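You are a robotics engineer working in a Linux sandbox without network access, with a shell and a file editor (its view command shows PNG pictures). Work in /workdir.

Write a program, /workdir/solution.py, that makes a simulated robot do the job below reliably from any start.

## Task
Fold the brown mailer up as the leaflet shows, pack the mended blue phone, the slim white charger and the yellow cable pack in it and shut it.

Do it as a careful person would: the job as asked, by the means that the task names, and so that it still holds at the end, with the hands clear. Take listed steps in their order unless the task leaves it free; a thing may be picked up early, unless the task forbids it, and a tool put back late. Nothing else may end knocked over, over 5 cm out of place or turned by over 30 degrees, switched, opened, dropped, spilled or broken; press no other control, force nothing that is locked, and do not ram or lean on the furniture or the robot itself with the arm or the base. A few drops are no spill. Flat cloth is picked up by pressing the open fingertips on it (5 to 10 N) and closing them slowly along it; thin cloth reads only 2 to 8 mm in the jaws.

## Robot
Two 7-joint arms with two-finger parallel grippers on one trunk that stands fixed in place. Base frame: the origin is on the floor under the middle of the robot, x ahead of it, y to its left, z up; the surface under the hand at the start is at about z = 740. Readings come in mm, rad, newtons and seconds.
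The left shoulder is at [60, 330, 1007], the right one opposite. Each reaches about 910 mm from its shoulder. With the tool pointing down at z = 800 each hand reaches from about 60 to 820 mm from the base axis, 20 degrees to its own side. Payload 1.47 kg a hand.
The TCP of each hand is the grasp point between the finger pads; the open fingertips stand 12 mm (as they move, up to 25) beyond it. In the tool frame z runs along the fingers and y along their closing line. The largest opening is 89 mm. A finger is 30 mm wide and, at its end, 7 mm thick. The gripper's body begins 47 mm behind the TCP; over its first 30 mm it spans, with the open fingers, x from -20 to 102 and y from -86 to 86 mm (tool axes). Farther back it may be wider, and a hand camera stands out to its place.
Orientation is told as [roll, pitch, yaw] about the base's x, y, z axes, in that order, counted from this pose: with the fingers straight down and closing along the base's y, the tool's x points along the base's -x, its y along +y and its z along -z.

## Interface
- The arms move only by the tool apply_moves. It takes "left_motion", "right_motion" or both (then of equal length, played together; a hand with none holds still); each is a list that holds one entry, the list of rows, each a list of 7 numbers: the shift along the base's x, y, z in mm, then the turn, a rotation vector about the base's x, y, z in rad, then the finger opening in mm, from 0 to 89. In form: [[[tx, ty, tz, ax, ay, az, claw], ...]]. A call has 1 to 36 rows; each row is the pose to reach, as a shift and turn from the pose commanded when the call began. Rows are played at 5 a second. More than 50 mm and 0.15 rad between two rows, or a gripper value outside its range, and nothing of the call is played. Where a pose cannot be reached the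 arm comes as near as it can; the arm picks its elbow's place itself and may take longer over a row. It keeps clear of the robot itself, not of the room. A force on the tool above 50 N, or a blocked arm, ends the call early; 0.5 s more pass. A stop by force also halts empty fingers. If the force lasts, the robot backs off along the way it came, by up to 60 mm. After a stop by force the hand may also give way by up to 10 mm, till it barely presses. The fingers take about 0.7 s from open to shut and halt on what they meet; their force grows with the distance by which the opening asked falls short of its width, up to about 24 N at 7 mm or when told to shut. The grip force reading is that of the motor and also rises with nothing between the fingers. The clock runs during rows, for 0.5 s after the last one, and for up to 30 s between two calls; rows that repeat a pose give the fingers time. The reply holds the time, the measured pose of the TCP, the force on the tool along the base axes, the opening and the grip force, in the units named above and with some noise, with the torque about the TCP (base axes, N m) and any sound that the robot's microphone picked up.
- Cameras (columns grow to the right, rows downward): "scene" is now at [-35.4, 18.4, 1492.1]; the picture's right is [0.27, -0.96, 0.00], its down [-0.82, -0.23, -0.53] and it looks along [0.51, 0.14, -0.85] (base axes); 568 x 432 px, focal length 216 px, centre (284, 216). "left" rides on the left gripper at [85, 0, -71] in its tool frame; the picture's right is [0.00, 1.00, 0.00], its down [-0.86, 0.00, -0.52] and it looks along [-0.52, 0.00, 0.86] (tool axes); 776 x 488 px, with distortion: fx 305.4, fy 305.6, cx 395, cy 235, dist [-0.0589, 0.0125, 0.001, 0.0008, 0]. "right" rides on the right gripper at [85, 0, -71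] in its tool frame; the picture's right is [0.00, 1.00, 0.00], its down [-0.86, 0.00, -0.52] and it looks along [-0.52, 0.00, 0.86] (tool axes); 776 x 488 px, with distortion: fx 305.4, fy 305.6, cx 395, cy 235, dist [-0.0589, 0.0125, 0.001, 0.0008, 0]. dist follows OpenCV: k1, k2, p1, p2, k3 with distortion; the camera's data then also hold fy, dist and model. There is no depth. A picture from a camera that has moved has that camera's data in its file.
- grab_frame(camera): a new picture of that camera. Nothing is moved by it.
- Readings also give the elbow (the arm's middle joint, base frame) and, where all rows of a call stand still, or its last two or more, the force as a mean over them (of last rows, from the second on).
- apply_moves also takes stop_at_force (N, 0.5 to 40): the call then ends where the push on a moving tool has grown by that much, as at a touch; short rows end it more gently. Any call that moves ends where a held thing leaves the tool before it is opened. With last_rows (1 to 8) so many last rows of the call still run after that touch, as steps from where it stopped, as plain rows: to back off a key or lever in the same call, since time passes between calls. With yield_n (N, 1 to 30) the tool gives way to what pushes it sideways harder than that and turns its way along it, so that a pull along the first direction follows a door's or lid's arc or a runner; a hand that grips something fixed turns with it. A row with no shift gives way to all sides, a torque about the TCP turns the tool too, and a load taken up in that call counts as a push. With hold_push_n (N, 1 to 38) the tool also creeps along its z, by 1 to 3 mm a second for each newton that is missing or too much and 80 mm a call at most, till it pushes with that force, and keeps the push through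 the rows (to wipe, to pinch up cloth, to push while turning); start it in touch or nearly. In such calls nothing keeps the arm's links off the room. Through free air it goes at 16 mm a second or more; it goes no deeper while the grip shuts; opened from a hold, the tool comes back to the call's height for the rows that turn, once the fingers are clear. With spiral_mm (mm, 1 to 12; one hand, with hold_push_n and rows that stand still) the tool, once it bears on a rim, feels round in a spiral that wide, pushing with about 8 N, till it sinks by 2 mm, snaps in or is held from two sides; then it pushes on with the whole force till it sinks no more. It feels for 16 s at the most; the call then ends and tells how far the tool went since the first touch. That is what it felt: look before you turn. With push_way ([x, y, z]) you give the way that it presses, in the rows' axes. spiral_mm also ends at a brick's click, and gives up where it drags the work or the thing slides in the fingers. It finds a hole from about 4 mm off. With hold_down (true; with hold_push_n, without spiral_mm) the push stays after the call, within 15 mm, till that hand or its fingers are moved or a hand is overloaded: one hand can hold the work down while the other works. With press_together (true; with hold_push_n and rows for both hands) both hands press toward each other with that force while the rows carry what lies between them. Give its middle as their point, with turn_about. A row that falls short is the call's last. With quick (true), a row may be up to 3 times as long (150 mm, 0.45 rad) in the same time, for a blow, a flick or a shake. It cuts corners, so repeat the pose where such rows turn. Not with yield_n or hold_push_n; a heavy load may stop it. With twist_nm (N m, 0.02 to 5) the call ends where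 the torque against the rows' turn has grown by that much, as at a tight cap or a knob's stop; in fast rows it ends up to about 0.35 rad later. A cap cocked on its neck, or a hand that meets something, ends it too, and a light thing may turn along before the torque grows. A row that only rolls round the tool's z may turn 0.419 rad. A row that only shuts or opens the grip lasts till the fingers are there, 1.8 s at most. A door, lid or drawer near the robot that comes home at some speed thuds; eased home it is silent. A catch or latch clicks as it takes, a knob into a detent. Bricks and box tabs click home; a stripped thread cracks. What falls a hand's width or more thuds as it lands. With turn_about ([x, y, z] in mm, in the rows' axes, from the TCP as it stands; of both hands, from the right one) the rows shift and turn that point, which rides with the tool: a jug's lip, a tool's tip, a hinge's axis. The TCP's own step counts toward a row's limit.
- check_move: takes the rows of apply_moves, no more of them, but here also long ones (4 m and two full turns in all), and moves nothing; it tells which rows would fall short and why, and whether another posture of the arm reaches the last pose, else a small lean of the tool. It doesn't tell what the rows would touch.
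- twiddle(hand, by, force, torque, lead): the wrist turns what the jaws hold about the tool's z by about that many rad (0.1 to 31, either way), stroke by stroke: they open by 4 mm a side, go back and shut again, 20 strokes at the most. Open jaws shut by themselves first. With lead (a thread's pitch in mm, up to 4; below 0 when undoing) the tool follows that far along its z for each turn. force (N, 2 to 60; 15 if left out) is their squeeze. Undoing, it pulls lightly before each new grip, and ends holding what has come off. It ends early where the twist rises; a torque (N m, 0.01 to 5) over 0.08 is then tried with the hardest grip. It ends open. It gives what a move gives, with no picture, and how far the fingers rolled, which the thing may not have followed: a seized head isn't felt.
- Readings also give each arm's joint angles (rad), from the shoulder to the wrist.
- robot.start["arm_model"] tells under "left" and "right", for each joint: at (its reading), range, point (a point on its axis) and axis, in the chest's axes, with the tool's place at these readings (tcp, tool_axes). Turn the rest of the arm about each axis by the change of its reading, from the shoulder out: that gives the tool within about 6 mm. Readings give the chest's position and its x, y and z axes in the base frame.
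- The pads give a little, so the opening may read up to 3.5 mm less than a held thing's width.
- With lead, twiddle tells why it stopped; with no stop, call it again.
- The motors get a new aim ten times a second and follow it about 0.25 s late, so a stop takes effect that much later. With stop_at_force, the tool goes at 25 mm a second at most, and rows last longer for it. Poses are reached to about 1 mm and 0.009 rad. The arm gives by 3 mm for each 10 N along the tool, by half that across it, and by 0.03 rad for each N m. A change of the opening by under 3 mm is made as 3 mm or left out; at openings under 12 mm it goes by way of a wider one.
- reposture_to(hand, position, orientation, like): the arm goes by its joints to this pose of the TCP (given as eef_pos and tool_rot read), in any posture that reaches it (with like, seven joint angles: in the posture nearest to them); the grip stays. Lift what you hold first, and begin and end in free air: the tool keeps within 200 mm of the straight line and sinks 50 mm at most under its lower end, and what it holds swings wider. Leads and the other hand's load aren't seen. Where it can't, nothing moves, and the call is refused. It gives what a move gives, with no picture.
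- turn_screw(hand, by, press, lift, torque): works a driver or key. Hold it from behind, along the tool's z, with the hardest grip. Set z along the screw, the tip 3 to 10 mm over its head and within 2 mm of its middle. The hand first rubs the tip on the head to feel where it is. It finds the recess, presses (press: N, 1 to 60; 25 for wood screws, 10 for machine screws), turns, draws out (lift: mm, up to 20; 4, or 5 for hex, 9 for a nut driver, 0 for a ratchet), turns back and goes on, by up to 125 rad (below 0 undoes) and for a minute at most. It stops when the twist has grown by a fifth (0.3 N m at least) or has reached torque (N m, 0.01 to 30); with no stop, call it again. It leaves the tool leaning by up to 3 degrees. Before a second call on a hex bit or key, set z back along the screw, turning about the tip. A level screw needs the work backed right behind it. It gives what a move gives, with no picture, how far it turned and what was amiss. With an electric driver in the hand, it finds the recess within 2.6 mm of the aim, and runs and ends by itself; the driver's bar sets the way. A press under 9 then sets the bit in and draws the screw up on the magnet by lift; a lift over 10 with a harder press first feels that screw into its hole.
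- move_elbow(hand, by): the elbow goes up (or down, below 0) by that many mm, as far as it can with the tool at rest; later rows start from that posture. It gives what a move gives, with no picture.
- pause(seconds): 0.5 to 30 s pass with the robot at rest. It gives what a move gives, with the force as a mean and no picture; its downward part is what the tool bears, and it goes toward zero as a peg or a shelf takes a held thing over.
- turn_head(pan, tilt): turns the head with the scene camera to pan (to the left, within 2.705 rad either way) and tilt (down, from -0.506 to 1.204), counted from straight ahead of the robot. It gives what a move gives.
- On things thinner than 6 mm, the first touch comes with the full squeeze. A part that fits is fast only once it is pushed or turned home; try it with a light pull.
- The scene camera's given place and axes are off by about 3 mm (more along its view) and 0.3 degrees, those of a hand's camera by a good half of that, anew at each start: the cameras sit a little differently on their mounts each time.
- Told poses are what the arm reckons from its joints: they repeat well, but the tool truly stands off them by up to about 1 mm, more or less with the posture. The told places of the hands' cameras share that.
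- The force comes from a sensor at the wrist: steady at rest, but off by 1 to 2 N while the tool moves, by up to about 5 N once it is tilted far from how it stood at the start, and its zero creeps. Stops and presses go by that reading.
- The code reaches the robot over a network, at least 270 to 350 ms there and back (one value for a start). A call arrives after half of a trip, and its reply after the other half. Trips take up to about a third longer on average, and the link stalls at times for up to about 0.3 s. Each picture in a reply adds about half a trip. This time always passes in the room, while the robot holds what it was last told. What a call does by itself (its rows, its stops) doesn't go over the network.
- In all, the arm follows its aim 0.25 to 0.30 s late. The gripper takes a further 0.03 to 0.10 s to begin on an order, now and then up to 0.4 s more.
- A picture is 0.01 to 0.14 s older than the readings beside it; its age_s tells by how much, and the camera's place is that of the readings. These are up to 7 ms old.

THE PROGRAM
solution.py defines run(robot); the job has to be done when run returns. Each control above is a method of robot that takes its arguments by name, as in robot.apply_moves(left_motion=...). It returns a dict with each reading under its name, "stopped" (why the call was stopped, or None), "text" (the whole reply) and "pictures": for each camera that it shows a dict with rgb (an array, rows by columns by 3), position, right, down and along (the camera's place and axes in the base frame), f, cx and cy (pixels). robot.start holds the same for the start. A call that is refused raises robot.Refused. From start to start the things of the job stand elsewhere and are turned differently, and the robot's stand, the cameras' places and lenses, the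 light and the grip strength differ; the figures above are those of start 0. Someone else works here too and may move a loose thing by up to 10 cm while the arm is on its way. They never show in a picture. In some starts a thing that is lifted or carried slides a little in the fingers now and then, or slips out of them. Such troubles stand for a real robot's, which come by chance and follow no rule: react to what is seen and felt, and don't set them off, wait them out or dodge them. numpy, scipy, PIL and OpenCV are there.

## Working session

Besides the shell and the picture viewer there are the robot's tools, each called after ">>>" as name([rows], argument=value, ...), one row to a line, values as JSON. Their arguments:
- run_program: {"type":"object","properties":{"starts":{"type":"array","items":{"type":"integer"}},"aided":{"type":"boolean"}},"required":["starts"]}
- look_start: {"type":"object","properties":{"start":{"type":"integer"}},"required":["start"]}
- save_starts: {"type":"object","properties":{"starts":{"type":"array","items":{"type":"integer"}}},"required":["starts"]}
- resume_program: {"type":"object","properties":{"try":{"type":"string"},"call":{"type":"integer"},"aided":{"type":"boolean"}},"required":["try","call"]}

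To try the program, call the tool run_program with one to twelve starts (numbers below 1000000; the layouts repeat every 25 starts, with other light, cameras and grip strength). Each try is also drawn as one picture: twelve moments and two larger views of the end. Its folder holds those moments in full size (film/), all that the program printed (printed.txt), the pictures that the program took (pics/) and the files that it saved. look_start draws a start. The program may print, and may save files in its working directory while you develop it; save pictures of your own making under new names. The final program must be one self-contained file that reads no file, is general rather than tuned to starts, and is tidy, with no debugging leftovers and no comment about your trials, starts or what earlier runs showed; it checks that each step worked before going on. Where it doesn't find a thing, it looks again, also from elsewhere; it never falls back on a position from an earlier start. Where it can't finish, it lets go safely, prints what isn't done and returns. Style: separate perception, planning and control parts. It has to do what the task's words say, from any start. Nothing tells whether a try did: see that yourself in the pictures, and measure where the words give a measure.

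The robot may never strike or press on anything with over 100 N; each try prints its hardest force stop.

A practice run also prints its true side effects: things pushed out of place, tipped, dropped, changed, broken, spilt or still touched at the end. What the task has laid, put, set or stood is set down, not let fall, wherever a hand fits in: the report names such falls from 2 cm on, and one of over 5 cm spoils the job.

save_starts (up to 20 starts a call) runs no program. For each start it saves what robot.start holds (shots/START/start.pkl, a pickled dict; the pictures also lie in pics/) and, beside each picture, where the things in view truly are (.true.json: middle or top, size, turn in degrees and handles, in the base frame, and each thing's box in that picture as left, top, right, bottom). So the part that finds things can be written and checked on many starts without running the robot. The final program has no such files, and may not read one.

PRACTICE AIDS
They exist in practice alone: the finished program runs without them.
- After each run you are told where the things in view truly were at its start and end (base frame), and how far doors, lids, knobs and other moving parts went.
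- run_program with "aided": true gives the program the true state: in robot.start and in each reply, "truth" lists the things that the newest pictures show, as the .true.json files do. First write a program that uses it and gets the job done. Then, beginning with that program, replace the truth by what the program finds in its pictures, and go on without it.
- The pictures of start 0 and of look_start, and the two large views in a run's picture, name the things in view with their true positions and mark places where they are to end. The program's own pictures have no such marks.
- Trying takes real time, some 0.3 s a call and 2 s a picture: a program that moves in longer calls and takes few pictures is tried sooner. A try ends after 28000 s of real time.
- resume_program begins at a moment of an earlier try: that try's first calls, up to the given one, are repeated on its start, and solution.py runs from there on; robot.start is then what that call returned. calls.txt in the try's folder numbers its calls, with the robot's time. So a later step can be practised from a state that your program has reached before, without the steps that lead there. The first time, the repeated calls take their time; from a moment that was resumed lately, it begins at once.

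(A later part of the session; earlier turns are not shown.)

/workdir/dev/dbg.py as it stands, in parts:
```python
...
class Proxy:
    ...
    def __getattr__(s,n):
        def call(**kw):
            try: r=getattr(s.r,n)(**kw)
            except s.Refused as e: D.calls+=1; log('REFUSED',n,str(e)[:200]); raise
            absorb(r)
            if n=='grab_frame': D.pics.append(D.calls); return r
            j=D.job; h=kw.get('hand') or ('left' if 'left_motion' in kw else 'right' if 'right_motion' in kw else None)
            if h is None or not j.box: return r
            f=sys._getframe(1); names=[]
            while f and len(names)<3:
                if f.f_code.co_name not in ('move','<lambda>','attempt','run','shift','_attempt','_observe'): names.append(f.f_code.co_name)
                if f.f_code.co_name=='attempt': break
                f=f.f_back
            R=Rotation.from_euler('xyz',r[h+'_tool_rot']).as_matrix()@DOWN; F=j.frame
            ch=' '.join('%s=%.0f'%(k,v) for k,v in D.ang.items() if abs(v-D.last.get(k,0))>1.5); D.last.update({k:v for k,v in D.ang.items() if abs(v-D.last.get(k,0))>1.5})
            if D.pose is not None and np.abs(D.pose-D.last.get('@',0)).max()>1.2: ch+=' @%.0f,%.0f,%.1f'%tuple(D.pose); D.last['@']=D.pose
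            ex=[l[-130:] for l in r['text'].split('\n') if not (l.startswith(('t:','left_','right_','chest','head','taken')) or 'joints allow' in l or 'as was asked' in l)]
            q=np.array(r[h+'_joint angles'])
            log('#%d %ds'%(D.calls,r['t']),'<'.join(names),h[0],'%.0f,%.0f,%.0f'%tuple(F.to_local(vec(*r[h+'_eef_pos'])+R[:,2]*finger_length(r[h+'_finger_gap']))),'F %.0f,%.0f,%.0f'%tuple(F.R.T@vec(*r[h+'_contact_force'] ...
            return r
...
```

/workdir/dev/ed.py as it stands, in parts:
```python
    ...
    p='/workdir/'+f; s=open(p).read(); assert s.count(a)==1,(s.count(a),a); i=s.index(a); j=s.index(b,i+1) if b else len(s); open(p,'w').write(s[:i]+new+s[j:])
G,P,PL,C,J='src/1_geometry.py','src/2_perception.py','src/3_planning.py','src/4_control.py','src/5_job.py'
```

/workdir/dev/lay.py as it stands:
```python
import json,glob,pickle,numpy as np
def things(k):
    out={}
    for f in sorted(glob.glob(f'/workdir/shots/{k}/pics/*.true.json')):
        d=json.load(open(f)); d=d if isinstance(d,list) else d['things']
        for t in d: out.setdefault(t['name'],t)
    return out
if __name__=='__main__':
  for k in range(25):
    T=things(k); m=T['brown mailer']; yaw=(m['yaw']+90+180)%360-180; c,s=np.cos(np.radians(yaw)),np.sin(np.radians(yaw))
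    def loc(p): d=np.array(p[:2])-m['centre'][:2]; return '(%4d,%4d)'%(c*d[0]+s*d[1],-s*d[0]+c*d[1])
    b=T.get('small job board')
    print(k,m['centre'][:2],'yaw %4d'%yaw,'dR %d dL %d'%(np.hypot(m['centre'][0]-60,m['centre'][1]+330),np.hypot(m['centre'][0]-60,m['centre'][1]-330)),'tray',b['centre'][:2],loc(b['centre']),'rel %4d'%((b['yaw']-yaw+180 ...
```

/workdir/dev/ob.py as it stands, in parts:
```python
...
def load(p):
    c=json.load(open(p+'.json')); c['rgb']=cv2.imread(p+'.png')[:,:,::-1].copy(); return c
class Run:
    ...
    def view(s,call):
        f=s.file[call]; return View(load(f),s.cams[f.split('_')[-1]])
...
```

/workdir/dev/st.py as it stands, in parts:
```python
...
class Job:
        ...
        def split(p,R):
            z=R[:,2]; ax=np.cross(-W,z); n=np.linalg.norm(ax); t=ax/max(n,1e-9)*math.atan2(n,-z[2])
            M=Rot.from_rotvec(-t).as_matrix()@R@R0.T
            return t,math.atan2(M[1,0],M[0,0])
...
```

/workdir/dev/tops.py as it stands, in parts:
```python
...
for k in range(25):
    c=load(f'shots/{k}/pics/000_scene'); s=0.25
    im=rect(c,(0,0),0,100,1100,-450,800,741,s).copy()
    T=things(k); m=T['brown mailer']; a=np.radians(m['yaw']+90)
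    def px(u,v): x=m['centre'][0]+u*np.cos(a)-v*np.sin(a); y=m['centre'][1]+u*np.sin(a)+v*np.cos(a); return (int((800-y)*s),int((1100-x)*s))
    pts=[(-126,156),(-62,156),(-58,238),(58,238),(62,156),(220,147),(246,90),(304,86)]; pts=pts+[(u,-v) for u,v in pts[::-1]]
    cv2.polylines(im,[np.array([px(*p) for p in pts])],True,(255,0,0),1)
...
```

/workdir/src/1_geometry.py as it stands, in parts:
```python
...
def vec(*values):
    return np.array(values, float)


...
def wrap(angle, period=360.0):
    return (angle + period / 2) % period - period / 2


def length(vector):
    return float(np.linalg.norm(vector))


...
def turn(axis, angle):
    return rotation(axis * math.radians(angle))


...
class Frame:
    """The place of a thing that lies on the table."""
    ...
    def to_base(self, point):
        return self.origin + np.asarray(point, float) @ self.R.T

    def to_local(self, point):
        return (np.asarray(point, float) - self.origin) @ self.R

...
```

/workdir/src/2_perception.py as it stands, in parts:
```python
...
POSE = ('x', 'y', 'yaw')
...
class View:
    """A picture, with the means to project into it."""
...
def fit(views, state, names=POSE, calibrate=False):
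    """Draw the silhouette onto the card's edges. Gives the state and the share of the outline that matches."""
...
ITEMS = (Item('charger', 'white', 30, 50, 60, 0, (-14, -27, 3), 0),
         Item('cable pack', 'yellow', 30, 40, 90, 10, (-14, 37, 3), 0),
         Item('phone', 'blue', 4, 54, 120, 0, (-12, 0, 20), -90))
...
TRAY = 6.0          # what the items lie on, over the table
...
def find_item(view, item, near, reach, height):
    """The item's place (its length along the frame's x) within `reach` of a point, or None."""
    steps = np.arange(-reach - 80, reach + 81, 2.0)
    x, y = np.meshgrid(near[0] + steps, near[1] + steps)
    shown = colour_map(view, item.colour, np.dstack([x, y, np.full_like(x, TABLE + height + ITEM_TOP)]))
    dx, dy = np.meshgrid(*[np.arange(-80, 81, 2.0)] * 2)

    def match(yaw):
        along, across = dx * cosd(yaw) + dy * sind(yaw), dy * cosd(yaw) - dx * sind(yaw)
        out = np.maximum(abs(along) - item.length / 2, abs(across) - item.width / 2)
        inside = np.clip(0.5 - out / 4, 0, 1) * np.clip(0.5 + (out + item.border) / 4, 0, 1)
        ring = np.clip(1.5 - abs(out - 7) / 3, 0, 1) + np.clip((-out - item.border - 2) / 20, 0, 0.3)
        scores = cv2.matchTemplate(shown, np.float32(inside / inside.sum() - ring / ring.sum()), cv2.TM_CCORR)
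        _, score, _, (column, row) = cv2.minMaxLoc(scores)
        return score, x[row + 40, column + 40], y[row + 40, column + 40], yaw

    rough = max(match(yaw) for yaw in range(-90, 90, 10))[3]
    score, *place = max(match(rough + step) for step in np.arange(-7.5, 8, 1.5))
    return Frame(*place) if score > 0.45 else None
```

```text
truly, at the start (base frame, mm): brown mailer middle [452.0, 147.0, 741.0], turned -64.0 degrees; mended blue phone middle [468.0, -208.0, 754.0], turned -14.0 degrees; brown mailer inside top [456.0, 149.0, 743.0], turned -64.0 degrees; slim white charger middle [559.0, -231.0, 754.0], turned -14.0 degrees; yellow cable pack middle [642.0, -253.0, 754.0], turned -104.0 degrees; brown mailer front wall middle [368.0, 106.0, 741.0], turned to 0.0 degrees (shut 90.0, open 0.0); brown mailer back wall middle [537.0, 188.0, 741.0], turned to -0.0 degrees (shut 90.0, open 0.0); brown mailer left outer wall middle [392.0, 269.0, 741.0], turned to 0.0 degrees (shut 90.0, open 0.0); brown mailer left front ear middle [313.0, 221.0, 741.0], turned to -0.0 degrees (shut 90.0, open 0.0); brown mailer right outer wall middle [512.0, 25.0, 741.0], turned to 0.0 degrees (shut 90.0, open 0.0); brown mailer left back ear middle [479.0, 302.0, 741.0], turned to 0.0 degrees (shut 90.0, open 0.0); brown mailer right front ear middle [424.0, -8.0, 741.0], turned to -0.0 degrees (shut 90.0, open 0.0); brown mailer left wall top middle [377.0, 302.0, 741.0], turned to 0.0 degrees (shut 90.0, open 0.0); brown mailer right back ear middle [591.0, 73.0, 741.0], turned to 0.0 degrees (shut 90.0, open 0.0); brown mailer right wall top middle [527.0, -7.0, 741.0], turned to 0.0 degrees (shut 90.0, open 0.0); brown mailer left inner wall middle [361.0, 333.0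, 741.0], turned to 0.0 degrees (shut 90.0, open 0.0)
truly, at the end (base frame, mm): brown mailer middle [452.0, 147.0, 741.0], turned -64.0 degrees; mended blue phone middle [496.0, -217.0, 754.0], turned -20.0 degrees; brown mailer inside top [456.0, 149.0, 743.0], turned -64.0 degrees; slim white charger middle [559.0, -231.0, 754.0], turned -14.0 degrees; yellow cable pack middle [642.0, -253.0, 754.0], turned -104.0 degrees; small job board middle [564.0, -233.0, 759.0], turned -104.0 degrees; brown mailer right inner wall middle [543.0, -39.0, 741.0], turned to 0.0 degrees (shut 90.0, open 0.0); brown mailer right front ear middle [424.0, -8.0, 741.0], turned to -0.0 degrees (shut 90.0, open 0.0); brown mailer right wall top middle [527.0, -7.0, 741.0], turned to 0.0 degrees (shut 90.0, open 0.0); brown mailer right outer wall middle [512.0, 25.0, 741.0], turned to 0.0 degrees (shut 90.0, open 0.0); brown mailer left wall top middle [377.0, 302.0, 741.0], turned to 0.0 degrees (shut 90.0, open 0.0); brown mailer left inner wall middle [361.0, 333.0, 741.0], turned to 0.0 degrees (shut 90.0, open 0.0); brown mailer left outer wall middle [392.0, 269.0, 741.0], turned to 0.0 degrees (shut 90.0, open 0.0); brown mailer left front ear middle [313.0, 221.0, 741.0], turned to -0.0 degrees (shut 90.0, open 0.0); brown mailer left back ear middle [479.0, 302.0, 741.0], turned to 0.0 degrees (shut 90.0, open 0.0); brown mailer right back ear middle [591.0, 73.0, 741.0], turned to 0.0 degrees (shut 90.0, open 0.0)
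truly, parts that move: brown mailer front wall turns from 90 (shut) to 0 (open) degrees: 0 at the start, 0 to 0 on the way, 0 at the end; brown mailer back wall turns from 90 (shut) to 0 (open) degrees: -0 at the start, -0 to -0 on the way, -0 at the end; brown mailer left outer wall turns from 90 (shut) to 0 (open) degrees: 0 at the start, 0 to 0 on the way, 0 at the end; brown mailer left front ear turns from 90 (shut) to 0 (open) degrees: -0 at the start, -0 to -0 on the way, -0 at the end; brown mailer right outer wall turns from 90 (shut) to 0 (open) degrees: 0 at the start, 0 to 0 on the way, 0 at the end; brown mailer left back ear turns from 90 (shut) to 0 (open) degrees: 0 at the start, 0 to 0 on the way, 0 at the end; brown mailer right front ear turns from 90 (shut) to 0 (open) degrees: -0 at the start, -0 to -0 on the way, -0 at the end; brown mailer left wall top turns from 90 (shut) to 0 (open) degrees: 0 at the start, 0 to 0 on the way, 0 at the end
The mailer is packed and shut.

start 11: the program ran to its end; ended at 77 s after 46 calls; force stops 0; side effects: none; picture: runs/064_start11/film.png
truly, at the start (base frame, mm): brown mailer middle [403.0, 263.0, 741.0], turned -85.0 degrees; mended blue phone middle [346.0, -79.0, 754.0], turned 11.0 degrees; brown mailer inside top [407.0, 263.0, 743.0], turned -85.0 degrees; slim white charger middle [439.0, -62.0, 754.0], turned 11.0 degrees; yellow cable pack middle [523.0, -46.0, 754.0], turned -79.0 degrees; small job board middle [444.0, -61.0, 759.0], turned -79.0 degrees; brown mailer front wall middle [309.0, 255.0, 741.0], turned to 0.0 degrees (shut 90.0, open 0.0); brown mailer left front ear middle [300.0, 382.0, 741.0], turned to -0.0 degrees (shut 90.0, open 0.0);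 brown mailer left outer wall middle [391.0, 398.0, 741.0], turned to 0.0 degrees (shut 90.0, open 0.0); brown mailer back wall middle [497.0, 270.0, 741.0], turned to -0.0 degrees (shut 90.0, open 0.0); brown mailer right inner wall middle [420.0, 56.0, 741.0], turned to 0.0 degrees (shut 90.0, open 0.0); brown mailer left wall top middle [388.0, 434.0, 741.0], turned to 0.0 degrees (shut 90.0, open 0.0); brown mailer left back ear middle [485.0, 397.0, 741.0], turned to 0.0 degrees (shut 90.0, open 0.0); brown mailer right front ear middle [321.0, 128.0, 741.0], turned to -0.0 degrees (shut 90.0, open 0.0); brown mailer right outer wall middle [414.0, 127.0, 741.0], turned to 0.0 degrees (shut 90.0, open 0.0); brown mailer right wall top middle [417.0, 91.0, 741.0], turned to 0.0 degrees (shut 90.0, open 0.0)
truly, at the end (base frame, mm): brown mailer middle [403.0, 263.0, 741.0], turned -85.0 degrees; mended blue phone middle [346.0, -79.0, 754.0], turned 11.0 degrees; brown mailer inside top [407.0, 263.0, 743.0], turned -85.0 degrees; slim white charger middle [439.0, -62.0, 754.0], turned 11.0 degrees; yellow cable pack middle [523.0, -46.0, 754.0], turned -79.0 degrees; small job board middle [444.0, -61.0, 759.0], turned -79.0 degrees; brown mailer right inner wall middle [420.0, 56.0, 741.0], turned to 0.0 degrees (shut 90.0, open 0.0); brown mailer right wall top middle [417.0, 91.0, 741.0], turned to 0.0 degrees (shut 90.0, open 0.0); brown mailer right front ear middle [321.0, 128.0, 741.0], turned to -0.0 degrees (shut 90.0, open 0.0); brown mailer right outer wall middle [414.0, 127.0, 741.0], turned to 0.0 degrees (shut 90.0, open 0.0); brown mailer right back ear middle [506.0, 143.0, 741.0], turned to 0.0 degrees (shut 90.0, open 0.0); brown mailer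 left wall top middle [388.0, 434.0, 741.0], turned to 0.0 degrees (shut 90.0, open 0.0); brown mailer left inner wall middle [386.0, 469.0, 741.0], turned to 0.0 degrees (shut 90.0, open 0.0); brown mailer left outer wall middle [391.0, 398.0, 741.0], turned to 0.0 degrees (shut 90.0, open 0.0); brown mailer left front ear middle [300.0, 382.0, 741.0], turned to -0.0 degrees (shut 90.0, open 0.0); brown mailer left back ear middle [485.0, 397.0, 741.0], turned to 0.0 degrees (shut 90.0, open 0.0)
truly, parts that move: brown mailer front wall turns from 90 (shut) to 0 (open) degrees: 0 at the start, 0 to 0 on the way, 0 at the end; brown mailer left front ear turns from 90 (shut) to 0 (open) degrees: -0 at the start, -0 to -0 on the way, -0 at the end; brown mailer left outer wall turns from 90 (shut) to 0 (open) degrees: 0 at the start, 0 to 0 on the way, 0 at the end; brown mailer back wall turns from 90 (shut) to 0 (open) degrees: -0 at the start, -0 to -0 on the way, -0 at the end; brown mailer right inner wall turns from 90 (shut) to 0 (open) degrees: 0 at the start, 0 to 0 on the way, 0 at the end; brown mailer left wall top turns from 90 (shut) to 0 (open) degrees: 0 at the start, 0 to 0 on the way, 0 at the end; brown mailer left back ear turns from 90 (shut) to 0 (open) degrees: 0 at the start, 0 to 0 on the way, 0 at the end; brown mailer right front ear turns from 90 (shut) to 0 (open) degrees: -0 at the start, -0 to -0 on the way, -0 at the end
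The mailer is packed and shut.

start 12: the program ran to its end; ended at 78 s after 46 calls; force stops 0; side effects: none; picture: runs/064_start12/film.png
truly, at the start (base frame, mm): brown mailer middle [358.0, 142.0, 741.0], turned -96.0 degrees; mended blue phone middle [342.0, -197.0, 754.0], turned -2.0 degrees; brown mailer inside top [362.0, 141.0, 743.0], turned -96.0 degrees; slim white charger middle [437.0, -201.0, 754.0], turned -2.0 degrees; yellow cable pack middle [522.0, -204.0, 754.0], turned -92.0 degrees; small job board middle [442.0, -201.0, 759.0], turned -92.0 degrees; brown mailer right inner wall middle [334.0, -64.0, 741.0], turned to 0.0 degrees (shut 90.0, open 0.0); brown mailer right back ear middle [435.0, 5.0, 741.0], turned to 0.0 degrees (shut 90.0, open 0.0); brown mailer back wall middle [451.0, 131.0, 741.0], turned to -0.0 degrees (shut 90.0, open 0.0); brown mailer right lid wing middle [531.0, 5.0, 741.0], turned to 0.0 degrees (shut 90.0, open 0.0); brown mailer right wall top middle [338.0, -29.0, 741.0], turned to 0.0 degrees (shut 90.0, open 0.0); brown mailer left back ear middle [464.0, 258.0, 741.0], turned to 0.0 degrees (shut 90.0, open 0.0); brown mailer left outer wall middle [373.0, 277.0, 741.0], turned to 0.0 degrees (shut 90.0, open 0.0); brown mailer lid middle [543.0, 121.0, 741.0], turned to -0.0 degrees (shut 90.0, open 0.0); brown mailer right outer wall middle [342.0, 7.0, 741.0], turned to 0.0 degrees (shut 90.0, open 0.0); brown mailer left lid wing middle [557.0, 236.0, 741.0], turned to 0.0 degrees (shut 90.0, open 0.0)
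truly, at the end (base frame, mm): brown mailer middle [358.0, 142.0, 741.0], turned -96.0 degrees; mended blue phone middle [342.0, -197.0, 754.0], turned -2.0 degrees; brown mailer inside top [362.0, 141.0, 743.0], turned -96.0 degrees; slim white charger middle [437.0, -201.0, 754.0], turned -2.0 degrees; yellow cable pack middle [522.0, -204.0, 754.0], turned -92.0 degrees; small job board middle [442.0, -201.0, 759.0], turned -92.0 degrees; brown mailer right inner wall middle [334.0, -64.0, 741.0], turned to 0.0 degrees (shut 90.0, open 0.0); brown mailer right wall top middle [338.0, -29.0, 741.0], turned to 0.0 degrees (shut 90.0, open 0.0); brown mailer right outer wall middle [342.0, 7.0, 741.0], turned to 0.0 degrees (shut 90.0, open 0.0); brown mailer right back ear middle [435.0, 5.0, 741.0], turned to 0.0 degrees (shut 90.0, open 0.0); brown mailer right front ear middle [251.0, 26.0, 741.0], turned to -0.0 degrees (shut 90.0, open 0.0); brown mailer left wall top middle [377.0, 313.0, 741.0], turned to 0.0 degrees (shut 90.0, open 0.0); brown mailer left inner wall middle [381.0, 348.0, 741.0], turned to 0.0 degrees (shut 90.0, open 0.0); brown mailer right lid wing middle [531.0, 5.0, 741.0], turned to 0.0 degrees (shut 90.0, open 0.0); brown mailer left outer wall middle [373.0, 277.0, 741.0], turned to 0.0 degrees (shut 90.0, open 0.0); brown mailer left front ear middle [280.0, 279.0, 741.0], turned to -0.0 degrees (shut 90.0, open 0.0)
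truly, parts that move: brown mailer right inner wall turns from 90 (shut) to 0 (open) degrees: 0 at the start, 0 to 0 on the way, 0 at the end; brown mailer right back ear turns from 90 (shut) to 0 (open) degrees: 0 at the start, 0 to 0 on the way, 0 at the end; brown mailer back wall turns from 90 (shut) to 0 (open) degrees: -0 at the start, -0 to -0 on the way, -0 at the end; brown mailer right lid wing turns from 90 (shut) to 0 (open) degrees: 0 at the start, 0 to 0 on the way, 0 at the end; brown mailer right wall top turns from 90 (shut) to 0 (open) degrees: 0 at the start, 0 to 0 on the way, 0 at the end; brown mailer left back ear turns from 90 (shut) to 0 (open) degrees: 0 at the start, 0 to 0 on the way, 0 at the end; brown mailer left outer wall turns from 90 (shut) to 0 (open) degrees: 0 at the start, 0 to 0 on the way, 0 at the end; brown mailer lid turns from 90 (shut) to 0 (open) degrees: -0 at the start, -0 to -0 on the way, -0 at the end
The mailer is packed and shut.

start 13: the program ran to its end; ended at 79 s after 46 calls; force stops 0; side effects: none; picture: runs/064_start13/film.png
truly, at the start (base frame, mm): brown mailer middle [380.0, 162.0, 741.0], turned -122.0 degrees; mended blue phone middle [502.0, -233.0, 754.0], turned 173.0 degrees; brown mailer inside top [384.0, 160.0, 743.0], turned -122.0 degrees; slim white charger middle [408.0, -221.0, 754.0], turned 173.0 degrees; yellow cable pack middle [323.0, -210.0, 754.0], turned 83.0 degrees; small job board middle [403.0, -220.0, 759.0], turned 83.0 degrees; brown mailer back wall middle [460.0, 112.0, 741.0], turned to -0.0 degrees (shut 90.0, open 0.0); brown mailer left back ear middle [526.0, 221.0, 741.0], turned to 0.0 degrees (shut 90.0, open 0.0); brown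 mailer left outer wall middle [452.0, 278.0, 741.0], turned to 0.0 degrees (shut 90.0, open 0.0); brown mailer right lid wing middle [478.0, -35.0, 741.0], turned to 0.0 degrees (shut 90.0, open 0.0); brown mailer front wall middle [301.0, 212.0, 741.0], turned to 0.0 degrees (shut 90.0, open 0.0); brown mailer left wall top middle [471.0, 308.0, 741.0], turned to 0.0 degrees (shut 90.0, open 0.0); brown mailer lid middle [539.0, 64.0, 741.0], turned to -0.0 degrees (shut 90.0, open 0.0); brown mailer left front ear middle [369.0, 319.0, 741.0], turned to -0.0 degrees (shut 90.0, open 0.0); brown mailer right back ear middle [392.0, 5.0, 741.0], turned to 0.0 degrees (shut 90.0, open 0.0); brown mailer left lid wing middle [601.0, 162.0, 741.0], turned to 0.0 degrees (shut 90.0, open 0.0)
truly, at the end (base frame, mm): brown mailer middle [380.0, 162.0, 741.0], turned -122.0 degrees; mended blue phone middle [502.0, -233.0, 754.0], turned 173.0 degrees; brown mailer inside top [384.0, 160.0, 743.0], turned -122.0 degrees; slim white charger middle [408.0, -221.0, 754.0], turned 173.0 degrees; yellow cable pack middle [323.0, -210.0, 754.0], turned 83.0 degrees; small job board middle [403.0, -220.0, 759.0], turned 83.0 degrees; brown mailer right lid wing middle [478.0, -35.0, 741.0], turned to 0.0 degrees (shut 90.0, open 0.0); brown mailer right back ear middle [392.0, 5.0, 741.0], turned to 0.0 degrees (shut 90.0, open 0.0); brown mailer left wall top middle [471.0, 308.0, 741.0], turned to 0.0 degrees (shut 90.0, open 0.0); brown mailer tuck flap middle [614.0, 17.0, 741.0], turned to -0.0 degrees (shut 90.0, open 0.0); brown mailer left inner wall middle [490.0, 338.0, 741.0], turned to 0.0 degrees (shut 90.0, open 0.0); brown mailer left outer wall middle [452.0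, 278.0, 741.0], turned to 0.0 degrees (shut 90.0, open 0.0); brown mailer left front ear middle [369.0, 319.0, 741.0], turned to -0.0 degrees (shut 90.0, open 0.0); brown mailer lid middle [539.0, 64.0, 741.0], turned to -0.0 degrees (shut 90.0, open 0.0); brown mailer left back ear middle [526.0, 221.0, 741.0], turned to 0.0 degrees (shut 90.0, open 0.0); brown mailer right inner wall middle [271.0, -14.0, 741.0], turned to 0.0 degrees (shut 90.0, open 0.0)
truly, parts that move: brown mailer back wall turns from 90 (shut) to 0 (open) degrees: -0 at the start, -0 to -0 on the way, -0 at the end; brown mailer left back ear turns from 90 (shut) to 0 (open) degrees: 0 at the start, 0 to 0 on the way, 0 at the end; brown mailer left outer wall turns from 90 (shut) to 0 (open) degrees: 0 at the start, 0 to 0 on the way, 0 at the end; brown mailer right lid wing turns from 90 (shut) to 0 (open) degrees: 0 at the start, 0 to 0 on the way, 0 at the end; brown mailer front wall turns from 90 (shut) to 0 (open) degrees: 0 at the start, 0 to 0 on the way, 0 at the end; brown mailer left wall top turns from 90 (shut) to 0 (open) degrees: 0 at the start, 0 to 0 on the way, 0 at the end; brown mailer lid turns from 90 (shut) to 0 (open) degrees: -0 at the start, -0 to -0 on the way, -0 at the end; brown mailer left front ear turns from 90 (shut) to 0 (open) degrees: -0 at the start, -0 to -0 on the way, -0 at the end
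The mailer is packed and shut.
```

```bash
cd /workdir; for k in 1 10; do grep -E "^(ITEM|CAL|TROUBLE|REFUSED)" runs/064_start$k/log.txt | cut -c1-120; done; head -8 runs/064_start5/log.txt | cut -c1-150; grep -h -E "^(ITEM BAD|CAL|TROUBLE|REFUSED)" runs/064_start{2,3,4,6,8,9,11,12,13}/log.txt | cut -c1-120; cat dev/mock.py; python3 - <<'EOF'
import pickle
for k in range(25):
    s=pickle.load(open(f'shots/{k}/start.pkl','rb')); print(k,[round(x) for x in s['left_eef_pos']],[round(x) for x in s['right_eef_pos']],end=' | ')
EOF
```

```text
ITEM  12 charger [0.1 0.9] -0 true [389.0, -175.0, 754.0] 0
ITEM  12 cable pack [1.1 4.9] 1 true [304.0, -163.0, 754.0] 0
ITEM  12 phone [0.1 4.9] 1 true [483.0, -187.0, 754.0] 0
CAL [[-0.78, -0.18, 1.41, -0.04, -0.08, 0.02], [1.15, 0.86, -0.16, -0.1, 0.05, -0.04]] err [-0.1 -0.1  0. ] [3, 5, 8, 10
ITEM  32 charger [ 0.1 -1.1] -0 true [389.0, -175.0, 754.0] 0
ITEM BAD 34 charger [-10.9  11.9] -40 true [420.0, -208.0, 754.0] 0
ITEM  38 cable pack [1.1 0.9] 1 true [304.0, -163.0, 754.0] 0
ITEM  40 cable pack [1.1 0.9] 1 true [304.0, -163.0, 754.0] 0
ITEM  44 phone [ 0.1 -1.1] -0 true [483.0, -187.0, 754.0] 0
ITEM  46 phone [ 0.1 -1.1] -0 true [483.0, -187.0, 754.0] 0
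ITEM  12 charger [-1.4 -2. ] -0 true [559.0, -231.0, 754.0] 0
ITEM BAD 12 cable pack None None true [642.0, -253.0, 754.0] 0
ITEM  12 phone [-0.4  3. ] -0 true [468.0, -208.0, 754.0] 0
CAL [[1.03, 0.27, -4.12, -0.02, 0.06, -0.01], [2.35, -0.04, 0.47, 0.07, 0.06, 0.16]] err [ 0.1  0.  -0. ] [3, 5, 8, 10, 
ITEM  32 charger [0.6 0. ] -0 true [559.0, -231.0, 754.0] 0
ITEM  34 charger [0.6 0. ] -0 true [559.0, -231.0, 754.0] 0
ITEM  38 cable pack [0. 2.] -0 true [642.0, -253.0, 754.0] 0
ITEM  40 cable pack [0. 2.] -0 true [642.0, -253.0, 754.0] 0
ITEM  44 phone [-0.4  1. ] -0 true [468.0, -208.0, 754.0] 0
ITEM BAD 46 phone None None true [496.0, -217.0, 754.0] 0
== find the mailer (call 0)
#1 5s reposture<survey<logged r -0,-190,272 F 0,-0,-0 g89  @466,295,-26.1 q[ 0.9  0.3  0.1  1.5 -0.   1.3 -0.2]
#2 7s set_gap<survey<logged r 0,-190,260 F 0,-0,-0 g0  
REFUSED reposture_to it found no way there; nothing moved
#5 11s reposture<survey<logged r 16,-186,258 F 1,0,-0 g0  stops so far: 1, the hardest at 61 N assed its limit at 61 N (the readings are from after th
TROUBLE find the mailer the right hand did not get there: stopped in row 9 (left hand): the force on the tool passed its limit at 61 N (the readings a
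== find the mailer (call 5)
#9 16s reposture<survey<logged r -0,-190,260 F 0,-0,-0 g0  stops so far: 1, the hardest at 61 N q[ 0.9  0.3  0.   1.5 -0.   1.3 -0.2]
CAL [[0.51, 0.82, 0.3, -0.09, -0.0, -0.09], [1.39, -0.05, -2.75, -0.01, 0.17, 0.06]] err [-1.4 -0.2  0.1] [3, 5, 8, 10, 
REFUSED reposture_to it found no way there; nothing moved
CAL [[-0.13, -0.36, -0.86, 0.05, -0.08, 0.03], [0.41, 0.1, -1.81, -0.11, 0.08, -0.09]] err [-0.3 -0.9 -0.2] [4, 6, 9, 11
ITEM BAD 12 phone None None true [445.0, -210.0, 754.0] 0
CAL [[-1.32, -0.23, -0.21, -0.06, -0.23, 0.07], [0.6, -0.81, 0.05, 0.01, 0.03, 0.04]] err [-0.1  0.8 -0.1] [3, 5, 8, 10,
CAL [[-0.52, 0.71, -1.19, -0.13, -0.11, 0.04], [1.36, -2.38, -0.53, 0.13, 0.08, -0.04]] err [ 0.1 -0.1 -0.1] [3, 5, 8, 1
ITEM BAD 12 charger [186.5 269.4] 82 true [569.0, -301.0, 754.0] 0
ITEM BAD 12 cable pack None None true [485.0, -313.0, 754.0] 0
CAL [[1.06, -0.7, -1.03, -0.03, 0.04, 0.07], [-0.22, 1.86, -2.82, -0.25, 0.12, 0.0]] err [ 0.1 -0.4  0.5] [3, 5, 8, 10, 
CAL [[1.9, 0.95, 1.31, -0.08, 0.11, 0.16], [1.43, -0.68, -2.65, -0.04, 0.18, -0.11]] err [-0.6 -0.3 -0.1] [3, 5, 8, 10, 
CAL [[0.95, -0.49, 2.8, 0.05, 0.0, -0.05], [-0.11, 1.73, -1.79, -0.08, -0.02, 0.13]] err [-0.5 -0.9 -0.3] [3, 5, 8, 10, 
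CAL [[0.7, 1.1, 0.23, -0.06, -0.02, -0.01], [0.31, 0.09, 1.92, -0.07, -0.04, -0.02]] err [ 0.5  0.6 -0.3] [3, 5, 8, 10, 
CAL [[-0.26, 0.41, 1.62, -0.13, -0.06, 0.0], [-0.83, -0.61, -1.58, -0.02, 0.01, -0.05]] err [-0.4 -0.5 -0.2] [3, 5, 8, 1
import sys,pickle,glob; sys.path.insert(0,'/workdir/dev')
exec(''.join(open(f).read() for f in sorted(glob.glob('/workdir/src/*.py'))))
from lay import things
np.set_printoptions(suppress=True,precision=1)
def stack():
    f=sys._getframe(1); n=[]
    while f: n.append(f.f_code.co_name); f=f.f_back
    return n
class Mock:
    class Refused(Exception): pass
    def __init__(s,k):
        s.k=k; s.start=pickle.load(open('/workdir/shots/%d/start.pkl'%k,'rb')); s.r=dict(s.start); s.t=0; s.n=0; s.pics=0; s.seen=set()
        s.arm={h:Arm(s.start,sd) for sd,h in HANDS.items()}; s.q={h:np.array(s.start[h+'_joint angles']) for h in s.arm}
        s.a={h:Aim(vec(*s.start[h+'_eef_pos']),Rotation.from_euler('xyz',s.start[h+'_tool_rot']).as_matrix()@DOWN,89) for h in s.arm}
    def set(s,h,a,q=None):
        s.a[h]=a; s.q[h],e=s.arm[h].solve(a,s.q[h] if q is None else np.array(q)); n=stack(); key=n[n.index('attempt')-1]
        key=tuple(x for x in n[2:n.index('attempt')] if x not in('move','<lambda>'))
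        q=s.q[h]
        if (e>2 or abs(q[6])>2.95 or abs(q[4])>2.9) and (key[-1],h) not in s.seen: s.seen.add((key[-1],h)); print(s.k,h,key,'e %.0f'%e,q,a.p)
        g=a.gap
        if g<3: g=3 if {'draw_by_lid','raise_side','fold_flap'}&set(n) else 9 if 'draw_by_wall' in n else J.cur.width if {'pick','put'}&set(n) else 0
        s.r.update({h+'_eef_pos':a.p,h+'_tool_rot':Rotation.from_matrix(a.R@DOWN.T).as_euler('xyz'),h+'_joint angles':q,h+'_finger_gap':g})
    def apply_moves(s,**kw):
        h='left' if 'left_motion' in kw else 'right'; a=s.a[h]; rows=np.array(kw[h+'_motion'][0]); s.n+=1; s.t+=len(rows)*.2+.9
        d=np.diff(np.vstack([np.zeros(7),rows]),axis=0); assert np.linalg.norm(d[:,:3],axis=1).max()<50 and len(rows)<=36
        touch='stop_at_force' in kw and 'draw_by_wall' not in stack()
        for r in rows[:-6] if touch and len(rows)>6 else rows: s.set(h,Aim(a.p+r[:3],rotation(r[3:6])@a.R,r[6]))
        s.r[h+'_contact_force']=[0,0,kw['hold_push_n'] if kw.get('hold_down') else 0]
        s.r.update(text='click',stopped="as was asked row's line" if touch else None); return dict(s.r)
    def reposture_to(s,hand,position,orientation,like):
        q0=s.q[hand]; p0=s.a[hand].p; s.n+=1; s.t+=3
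        s.set(hand,Aim(vec(*position),Rotation.from_euler('xyz',orientation).as_matrix()@DOWN,s.a[hand].gap),like)
        P=np.array([s.arm[hand].forward(q0+(s.q[hand]-q0)*k)[0] for k in np.linspace(0,1,9)]); dev=np.linalg.norm(P-np.linspace(p0,position,9),axis=1).max()
        if dev>110: print(s.k,hand,'swing %.0f'%dev,stack()[2:5],q0,s.q[hand])
        return dict(s.r)
    def pause(s,seconds): s.t+=seconds; return dict(s.r)
    def grab_frame(s,camera): s.pics+=1; return dict(pictures={camera:None})
View=lambda *a:None
def search(v,st,*a): return dict(x=M['centre'][0],y=M['centre'][1],yaw=wrap(M['yaw']+90)) if 'lid' not in st else st
def fit(v,st,**k): return st,1
def measure(v,st,shapes,free):
    st=dict(st); n=stack()
    if 'expect' in n: st[free[0]]={'raise_wall':50,'crease_wall':85,'fold_wing':93,'fold_flap':50,'shut_lid':91}[n[n.index('expect')+1]]
    if len(shapes)==5 and list(shapes[0])[0].replace('wall','rim') in st and st[list(shapes[0])[1]]>0: st.update(shapes[-1])
    return st,1
def find_item(v,item,near,reach,h):
    J.cur=item
    if 'put' in stack(): return Frame(*near[:2],0)
    t=T[{'charger':'slim white charger','cable pack':'yellow cable pack','phone':'mended blue phone'}[item.name]]
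    return Frame(*t['centre'][:2],t['yaw']+(90 if t['size'][0]<t['size'][1] else 0))
for k in map(int,sys.argv[1:]):
    T=things(k); M=T['brown mailer']; m=Mock(k); J=Job(m); J.run(); print(k,'t %d calls %d pics %d'%(m.t,m.n,m.pics))
0 [480, 254, 988] [459, -61, 985] | 1 [412, 210, 1038] [429, -174, 1076] | 2 [418, 197, 1029] [369, -132, 1073] | 3 [438, 149, 1056] [444, -133, 1022] | 4 [443, 134, 1029] [424, -185, 1077] | 5 [373, 274, 1082] [453, -92, 996] | 6 [430, 170, 996] [425, -183, 1069] | 7 [447, 121, 1017] [455, -323, 990] | 8 [490, 83, 1063] [450, -370, 988] | 9 [612, 240, 977] [431, -263, 1052] | 10 [438, 151, 1059] [398, -235, 1078] | 11 [363, 287, 1082] [382, -87, 1082] | 12 [430, 173, 1047] [471, -185, 979] | 13 [432, 167, 1024] [427, -179, 1011] | 14 [388, 251, 1082] [460, -45, 1014] | 15 [397, 237, 1050] [433, -164, 1021] | 16 [430, 172, 1053] [442, -137, 1056] | 17 [408, 218, 1057] [467, -244, 1018] | 18 [398, 238, 1051] [448, -113, 1007] | 19 [444, 131, 1021] [426, -182, 1004] | 20 [472, 250, 1010] [434, -160, 1055] | 21 [423, 437, 1083] [462, 27, 1003] | 22 [428, 175, 1015] [482, -258, 1003] | 23 [370, 278, 1078] [449, -114, 1027] | 24 [417, 290, 1036] [509, -44, 1031] | 
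```

```bash
cd /workdir; cat > /tmp/c.py <<'EOF'
from ob import *
SETS={'now':[0,1,2,3,4],'all':list(range(13)),'high':[0,1,2,3,4,5,11,12],'A':[1,11,12,4,5],'B':[0,1,11,2,3,4],'C':[0,1,10,7,3,4],'D':[0,1,12,3,4,5],'none':[]}
res={k:[] for k in SETS}
for d in sorted(glob.glob('runs/064_start*/cal.pkl')):
    rec=pickle.load(open(d,'rb')); r=Run(d.split('/')[1]); t=rec['true']
    for n,g in rec['grey'].items(): r.cams[n].grey=g
    calls=rec['survey'][-5:]+[c for _,c in rec['views']]; vs=[r.view(c) for c in calls]
    for name,idx in SETS.items():
        for c in r.cams.values(): c.mount=np.zeros(6)
        if idx: box,share=fit([vs[i] for i in idx],t,calibrate=True)
        else: box=t
        E=[]
        for b in [box]+[fit([vs[i]],t)[0] for i in (8,1,12)]:
            e=vec(*(b[n]-t[n] for n in POSE)); e[:2]=turn(W,-t['yaw'])[:2,:2]@e[:2]; E.append(e)
        res[name].append(E)
for name,E in res.items():
    E=np.array(E); print(name,'mean',E.mean(0).ravel(),'rms',np.sqrt((E**2).mean(0)).ravel(),'max',abs(E[:,1:]).max((0,1)))
EOF
time ./py /tmp/c.py
```

```text
Traceback (most recent call last):
  File "/tmp/c.py", line 7, in <module>
    calls=rec['survey'][-5:]+[c for _,c in rec['views']]; vs=[r.view(c) for c in calls]
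                                                              ~~~~~~^^^
  File "/workdir/dev/ob.py", line 19, in view
    f=s.file[call]; return View(load(f),s.cams[f.split('_')[-1]])
      ~~~~~~^^^^^^
KeyError: 4

real	0m18.058s
user	0m17.599s
sys	0m0.167s
```

```bash
cd /workdir; sed -i 's/except s.Refused as e: D.calls+=1; log/except s.Refused as e: log/' dev/dbg.py; head -5 runs/064_start3/log.txt | cut -c1-150; sed -i "s/vs=\[r.view(c) for c in calls\]/vs=[r.view(c-('start3\/' in d)) for c in calls]/" /tmp/c.py; time ./py /tmp/c.py
```

```text
== find the mailer (call 0)
REFUSED reposture_to it found no way there; nothing moved
#2 5s reposture<survey<logged r -0,-196,269 F -6,-11,-3 g89  @433,170,14.8 
#3 7s set_gap<survey<logged r 0,-195,257 F -6,-11,-3 g0  
#5 10s reposture<survey<logged r -30,-180,260 F -0,0,0 g0  q[ 0.9  0.1 -0.2  1.8  0.   1.3 -2.7]
now mean [-0.2 -0.2 -0.1 -0.2  0.4 -0.  -0.4 -0.6 -0.   0.4 -1.2 -0.1] rms [0.5 0.5 0.2 0.5 0.6 0.2 0.6 0.8 0.2 0.9 1.5 0.2] max [2.7 2.4 0.5]
all mean [ 0.1 -0.2 -0.  -0.1  0.3 -0.   0.  -0.5  0.   0.2 -0.8 -0.1] rms [0.5 0.5 0.2 0.5 0.5 0.2 0.5 0.7 0.2 0.5 1.  0.2] max [1.3 1.5 0.5]
high mean [ 0.  -0.2 -0.   0.   0.4 -0.  -0.  -0.4  0.   0.1 -0.8 -0.1] rms [0.5 0.5 0.2 0.5 0.6 0.2 0.5 0.6 0.2 0.6 1.  0.2] max [1.3 1.7 0.5]
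A mean [ 0.  -0.2 -0.   0.   0.2 -0.   0.1 -0.4  0.   0.  -0.7 -0.1] rms [0.5 0.5 0.2 0.5 0.5 0.2 0.5 0.6 0.2 0.5 0.9 0.2] max [1.3 1.5 0.5]
B mean [-0.  -0.2 -0.  -0.1  0.4 -0.  -0.1 -0.4  0.   0.1 -0.9 -0.1] rms [0.5 0.5 0.2 0.5 0.6 0.2 0.5 0.7 0.2 0.7 1.1 0.2] max [1.7 1.9 0.6]
C mean [-0.4 -0.2 -0.1 -0.5  0.1 -0.  -0.5 -0.8 -0.   0.7 -1.4 -0.1] rms [0.6 0.5 0.2 0.6 0.4 0.2 0.7 1.  0.2 1.  1.6 0.2] max [2.6 2.6 0.6]
D mean [-0.  -0.3 -0.   0.   0.5 -0.  -0.1 -0.4  0.   0.1 -0.8 -0.1] rms [0.5 0.6 0.2 0.5 0.6 0.2 0.5 0.6 0.2 0.5 0.9 0.2] max [1.4 1.6 0.5]
none mean [ 0.   0.   0.  -0.3  1.1 -0.  -0.4 -2.4 -0.1  1.5 -1.7 -0.1] rms [0.  0.  0.  1.9 1.6 0.2 1.9 2.7 0.2 2.  2.9 0.2] max [3.8 5.  0.5]
real	0m33.490s
user	0m32.954s
sys	0m0.214s
```

```bash
cd /workdir; cat > /tmp/c.py <<'EOF'
from ob import *
from lay import things
for k in range(25):
    T=things(k); b=T['small job board']; m=T['brown mailer']; F=Frame(*b['centre'][:2],b['yaw']); s=b['size']
    C=F.to_base([(a*s[0]/2,c*s[1]/2,0) for a in np.linspace(-1,1,21) for c in np.linspace(-1,1,21)])
    B=Frame(max(484,m['centre'][0]-76),290,4).to_local(C); B2=Frame(480,175,-24).to_local(C)
    L=T.get('mailer leaflet'); M=Frame(*m['centre'][:2],wrap(m['yaw']+90))
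    print(k,'box %d,%d,%d'%(M.x,M.y,M.yaw),'tray v at bench',round(B[abs(B[:,0])<75,1].max()),round(B2[:,1].max()),'leaflet',L and (M.to_local(L['centre']).round(),L['centre'][:2]), end=' |\n' if k%2 else ' | ')
print(s,L['size'],[n for n in T if 'brown' not in n])
TN={'charger':'slim white charger','cable pack':'yellow cable pack','phone':'mended blue phone'}
import inspect
src=open('src/2_perception.py').read(); src=src[src.index('def find_item'):].replace("return Frame(*place) if score > 0.45 else None","return Frame(*place),score"); exec(src)
for d in sorted(glob.glob('runs/064_start*/cal.pkl')):
    rec=pickle.load(open(d,'rb')); r=Run(d.split('/')[1]); t=rec['true']; k=int(r.name.split('start')[1]); T=things(k); o=k==3
    for n,g in rec['grey'].items(): r.cams[n].grey=g
    F=Frame(t['x'],t['y'],t['yaw']); out=[]
    for v in (View(load(r.d+'/pics/000_scene'),r.cams['scene']),r.view(rec['survey'][-5]-o)):
        for it in ITEMS:
            p,s=find_item(v,it,F.to_base((60,-380,0)),280,TRAY); out.append('%3d/%.2f'%(length(p.origin[:2]-T[TN[it.name]]['centre'][:2]),s))
        out.append('|')
    for name,kind,c in rec['items']:
        it=[i for i in ITEMS if i.name==name][0]; q=T[TN[name]]['centre']
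        p,s=find_item(r.view(c-o),it,q,136 if kind=='close' else 20,TRAY); out.append('%d/%.2f'%(length(p.origin[:2]-q[:2]),s))
    print('%2d'%k,*out)
EOF
time ./py /tmp/c.py
```

```text
0 box 423,274,-18 tray v at bench -309 -141 leaflet None | 1 box 411,195,-35 tray v at bench -392 -244 leaflet None |Traceback (most recent call last):
  File "/tmp/c.py", line 4, in <module>
    T=things(k); b=T['small job board']; m=T['brown mailer']; F=Frame(*b['centre'][:2],b['yaw']); s=b['size']
                   ~^^^^^^^^^^^^^^^^^^^
KeyError: 'small job board'

real	0m0.371s
user	0m0.517s
sys	0m0.048s
```

```bash
cd /workdir; python3 - <<'EOF'
s=open('/tmp/c.py').read()
s=s.replace("T=things(k); b=T['small job board']; m=T['brown mailer'];","T=things(k); m=T['brown mailer']\n    if 'small job board' not in T: print(k,'no board',[T[n]['centre'][:2] for n in T if 'phone' in n or 'cable' in n]); continue\n    b=T['small job board'];")
s=s.replace("print(s,L['size'],","print(s,").replace("T=things(k); o=k==3","T=rec['things']; o=k==3")
open('/tmp/c.py','w').write(s)
EOF
time ./py /tmp/c.py
```

```text
0 box 423,274,-18 tray v at bench -309 -141 leaflet None | 1 box 411,195,-35 tray v at bench -392 -244 leaflet None |
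2 no board [[424.0, -132.0], [603.0, -147.0]]
3 box 433,170,15 tray v at bench -361 -170 leaflet None |
4 box 588,164,25 tray v at bench -421 -196 leaflet None | 5 box 466,295,-26 tray v at bench -271 -79 leaflet None |
6 no board [[485.0, -162.0], [658.0, -210.0]]
7 box 461,63,-17 tray v at bench -471 -262 leaflet None |
8 box 364,95,19 tray v at bench -518 -258 leaflet None | 9 box 477,114,-16 tray v at bench -421 -236 leaflet (array([367., 180., 133.]), [879.0, 186.0]) |
10 no board [[468.0, -208.0], [642.0, -253.0]]
11 box 403,263,5 tray v at bench -256 -83 leaflet None |
12 box 358,142,-6 tray v at bench -412 -233 leaflet None | 13 box 380,162,-32 tray v at bench -435 -277 leaflet None |
14 box 375,297,-35 tray v at bench -286 -121 leaflet None | 15 box 374,223,6 tray v at bench -320 -153 leaflet None |
16 box 477,239,-25 tray v at bench -380 -141 leaflet None | 17 box 459,187,21 tray v at bench -414 -93 leaflet None |
18 box 415,277,-13 tray v at bench -347 -167 leaflet None | 19 box 421,146,-25 tray v at bench -405 -213 leaflet None |
20 box 403,200,-13 tray v at bench -371 -211 leaflet None | 21 box 343,337,-25 tray v at bench -271 -120 leaflet None |
22 box 388,185,-1 tray v at bench -421 -257 leaflet None | 23 box 518,274,14 tray v at bench -307 -112 leaflet None |
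24 box 374,274,11 tray v at bench -271 -99 leaflet None | [150.0, 300.0, 38.0] ['mended blue phone', 'slim white charger', 'yellow cable pack', 'small job board']
 1  46/0.97   3/0.94   7/0.35 |  48/0.94   7/0.97   5/0.58 | 46/0.90 4/0.68 2/0.94 2/0.97 2/0.66 2/0.58
10   4/0.85   2/0.91  28/0.34 |   4/0.93  46/0.04  31/0.52 | 2/0.92 2/0.88 2/0.93 2/0.94 33/0.57 2/0.55
11   8/0.98  11/0.90  10/0.43 |   5/0.89   6/0.96   4/0.69 | 2/0.90 4/0.86 2/0.89 4/0.87 2/0.61 2/0.52
12   5/0.97   6/0.91   3/0.38 |   0/0.97   3/0.99   2/0.59 | 2/0.94 0/0.92 2/0.94 0/0.93 0/0.67 2/0.56
13   2/0.95   3/0.91   4/0.35 |   1/0.94   1/0.95   3/0.56 | 2/0.91 2/0.89 2/0.92 2/0.92 2/0.63 2/0.59
 2   5/0.95   7/0.91   6/0.34 |   5/0.94   6/0.99   2/0.56 | 4/0.91 2/0.87 2/0.94 2/0.94 2/0.57 2/0.56
 3   5/0.99   3/0.87   2/0.34 |   0/0.85   3/0.99   1/0.61 | 0/0.90 2/0.82 0/0.90 0/0.91 2/0.55 2/0.49
 4   9/0.98   7/0.83 238/0.00 |   2/0.90   1/0.96  82/0.16 | 0/0.94 0/0.91 0/0.95 0/0.89 0/0.64 2/0.60
 6   5/0.94   7/0.84   3/0.33 |   5/0.97   4/0.96   3/0.55 | 4/0.92 4/0.87 2/0.93 2/0.95 5/0.57 4/0.49
 8   6/0.98   2/0.95   5/0.42 | 327/0.71  29/0.15  11/0.48 | 2/0.91 2/0.84 2/0.89 4/0.89 2/0.56 2/0.44
 9   3/0.91   2/0.91   2/0.37 |   4/0.93   5/0.97   3/0.46 | 4/0.92 2/0.86 2/0.93 2/0.90 2/0.53 2/0.50
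real	0m7.962s
user	0m11.562s
sys	0m0.260s
```

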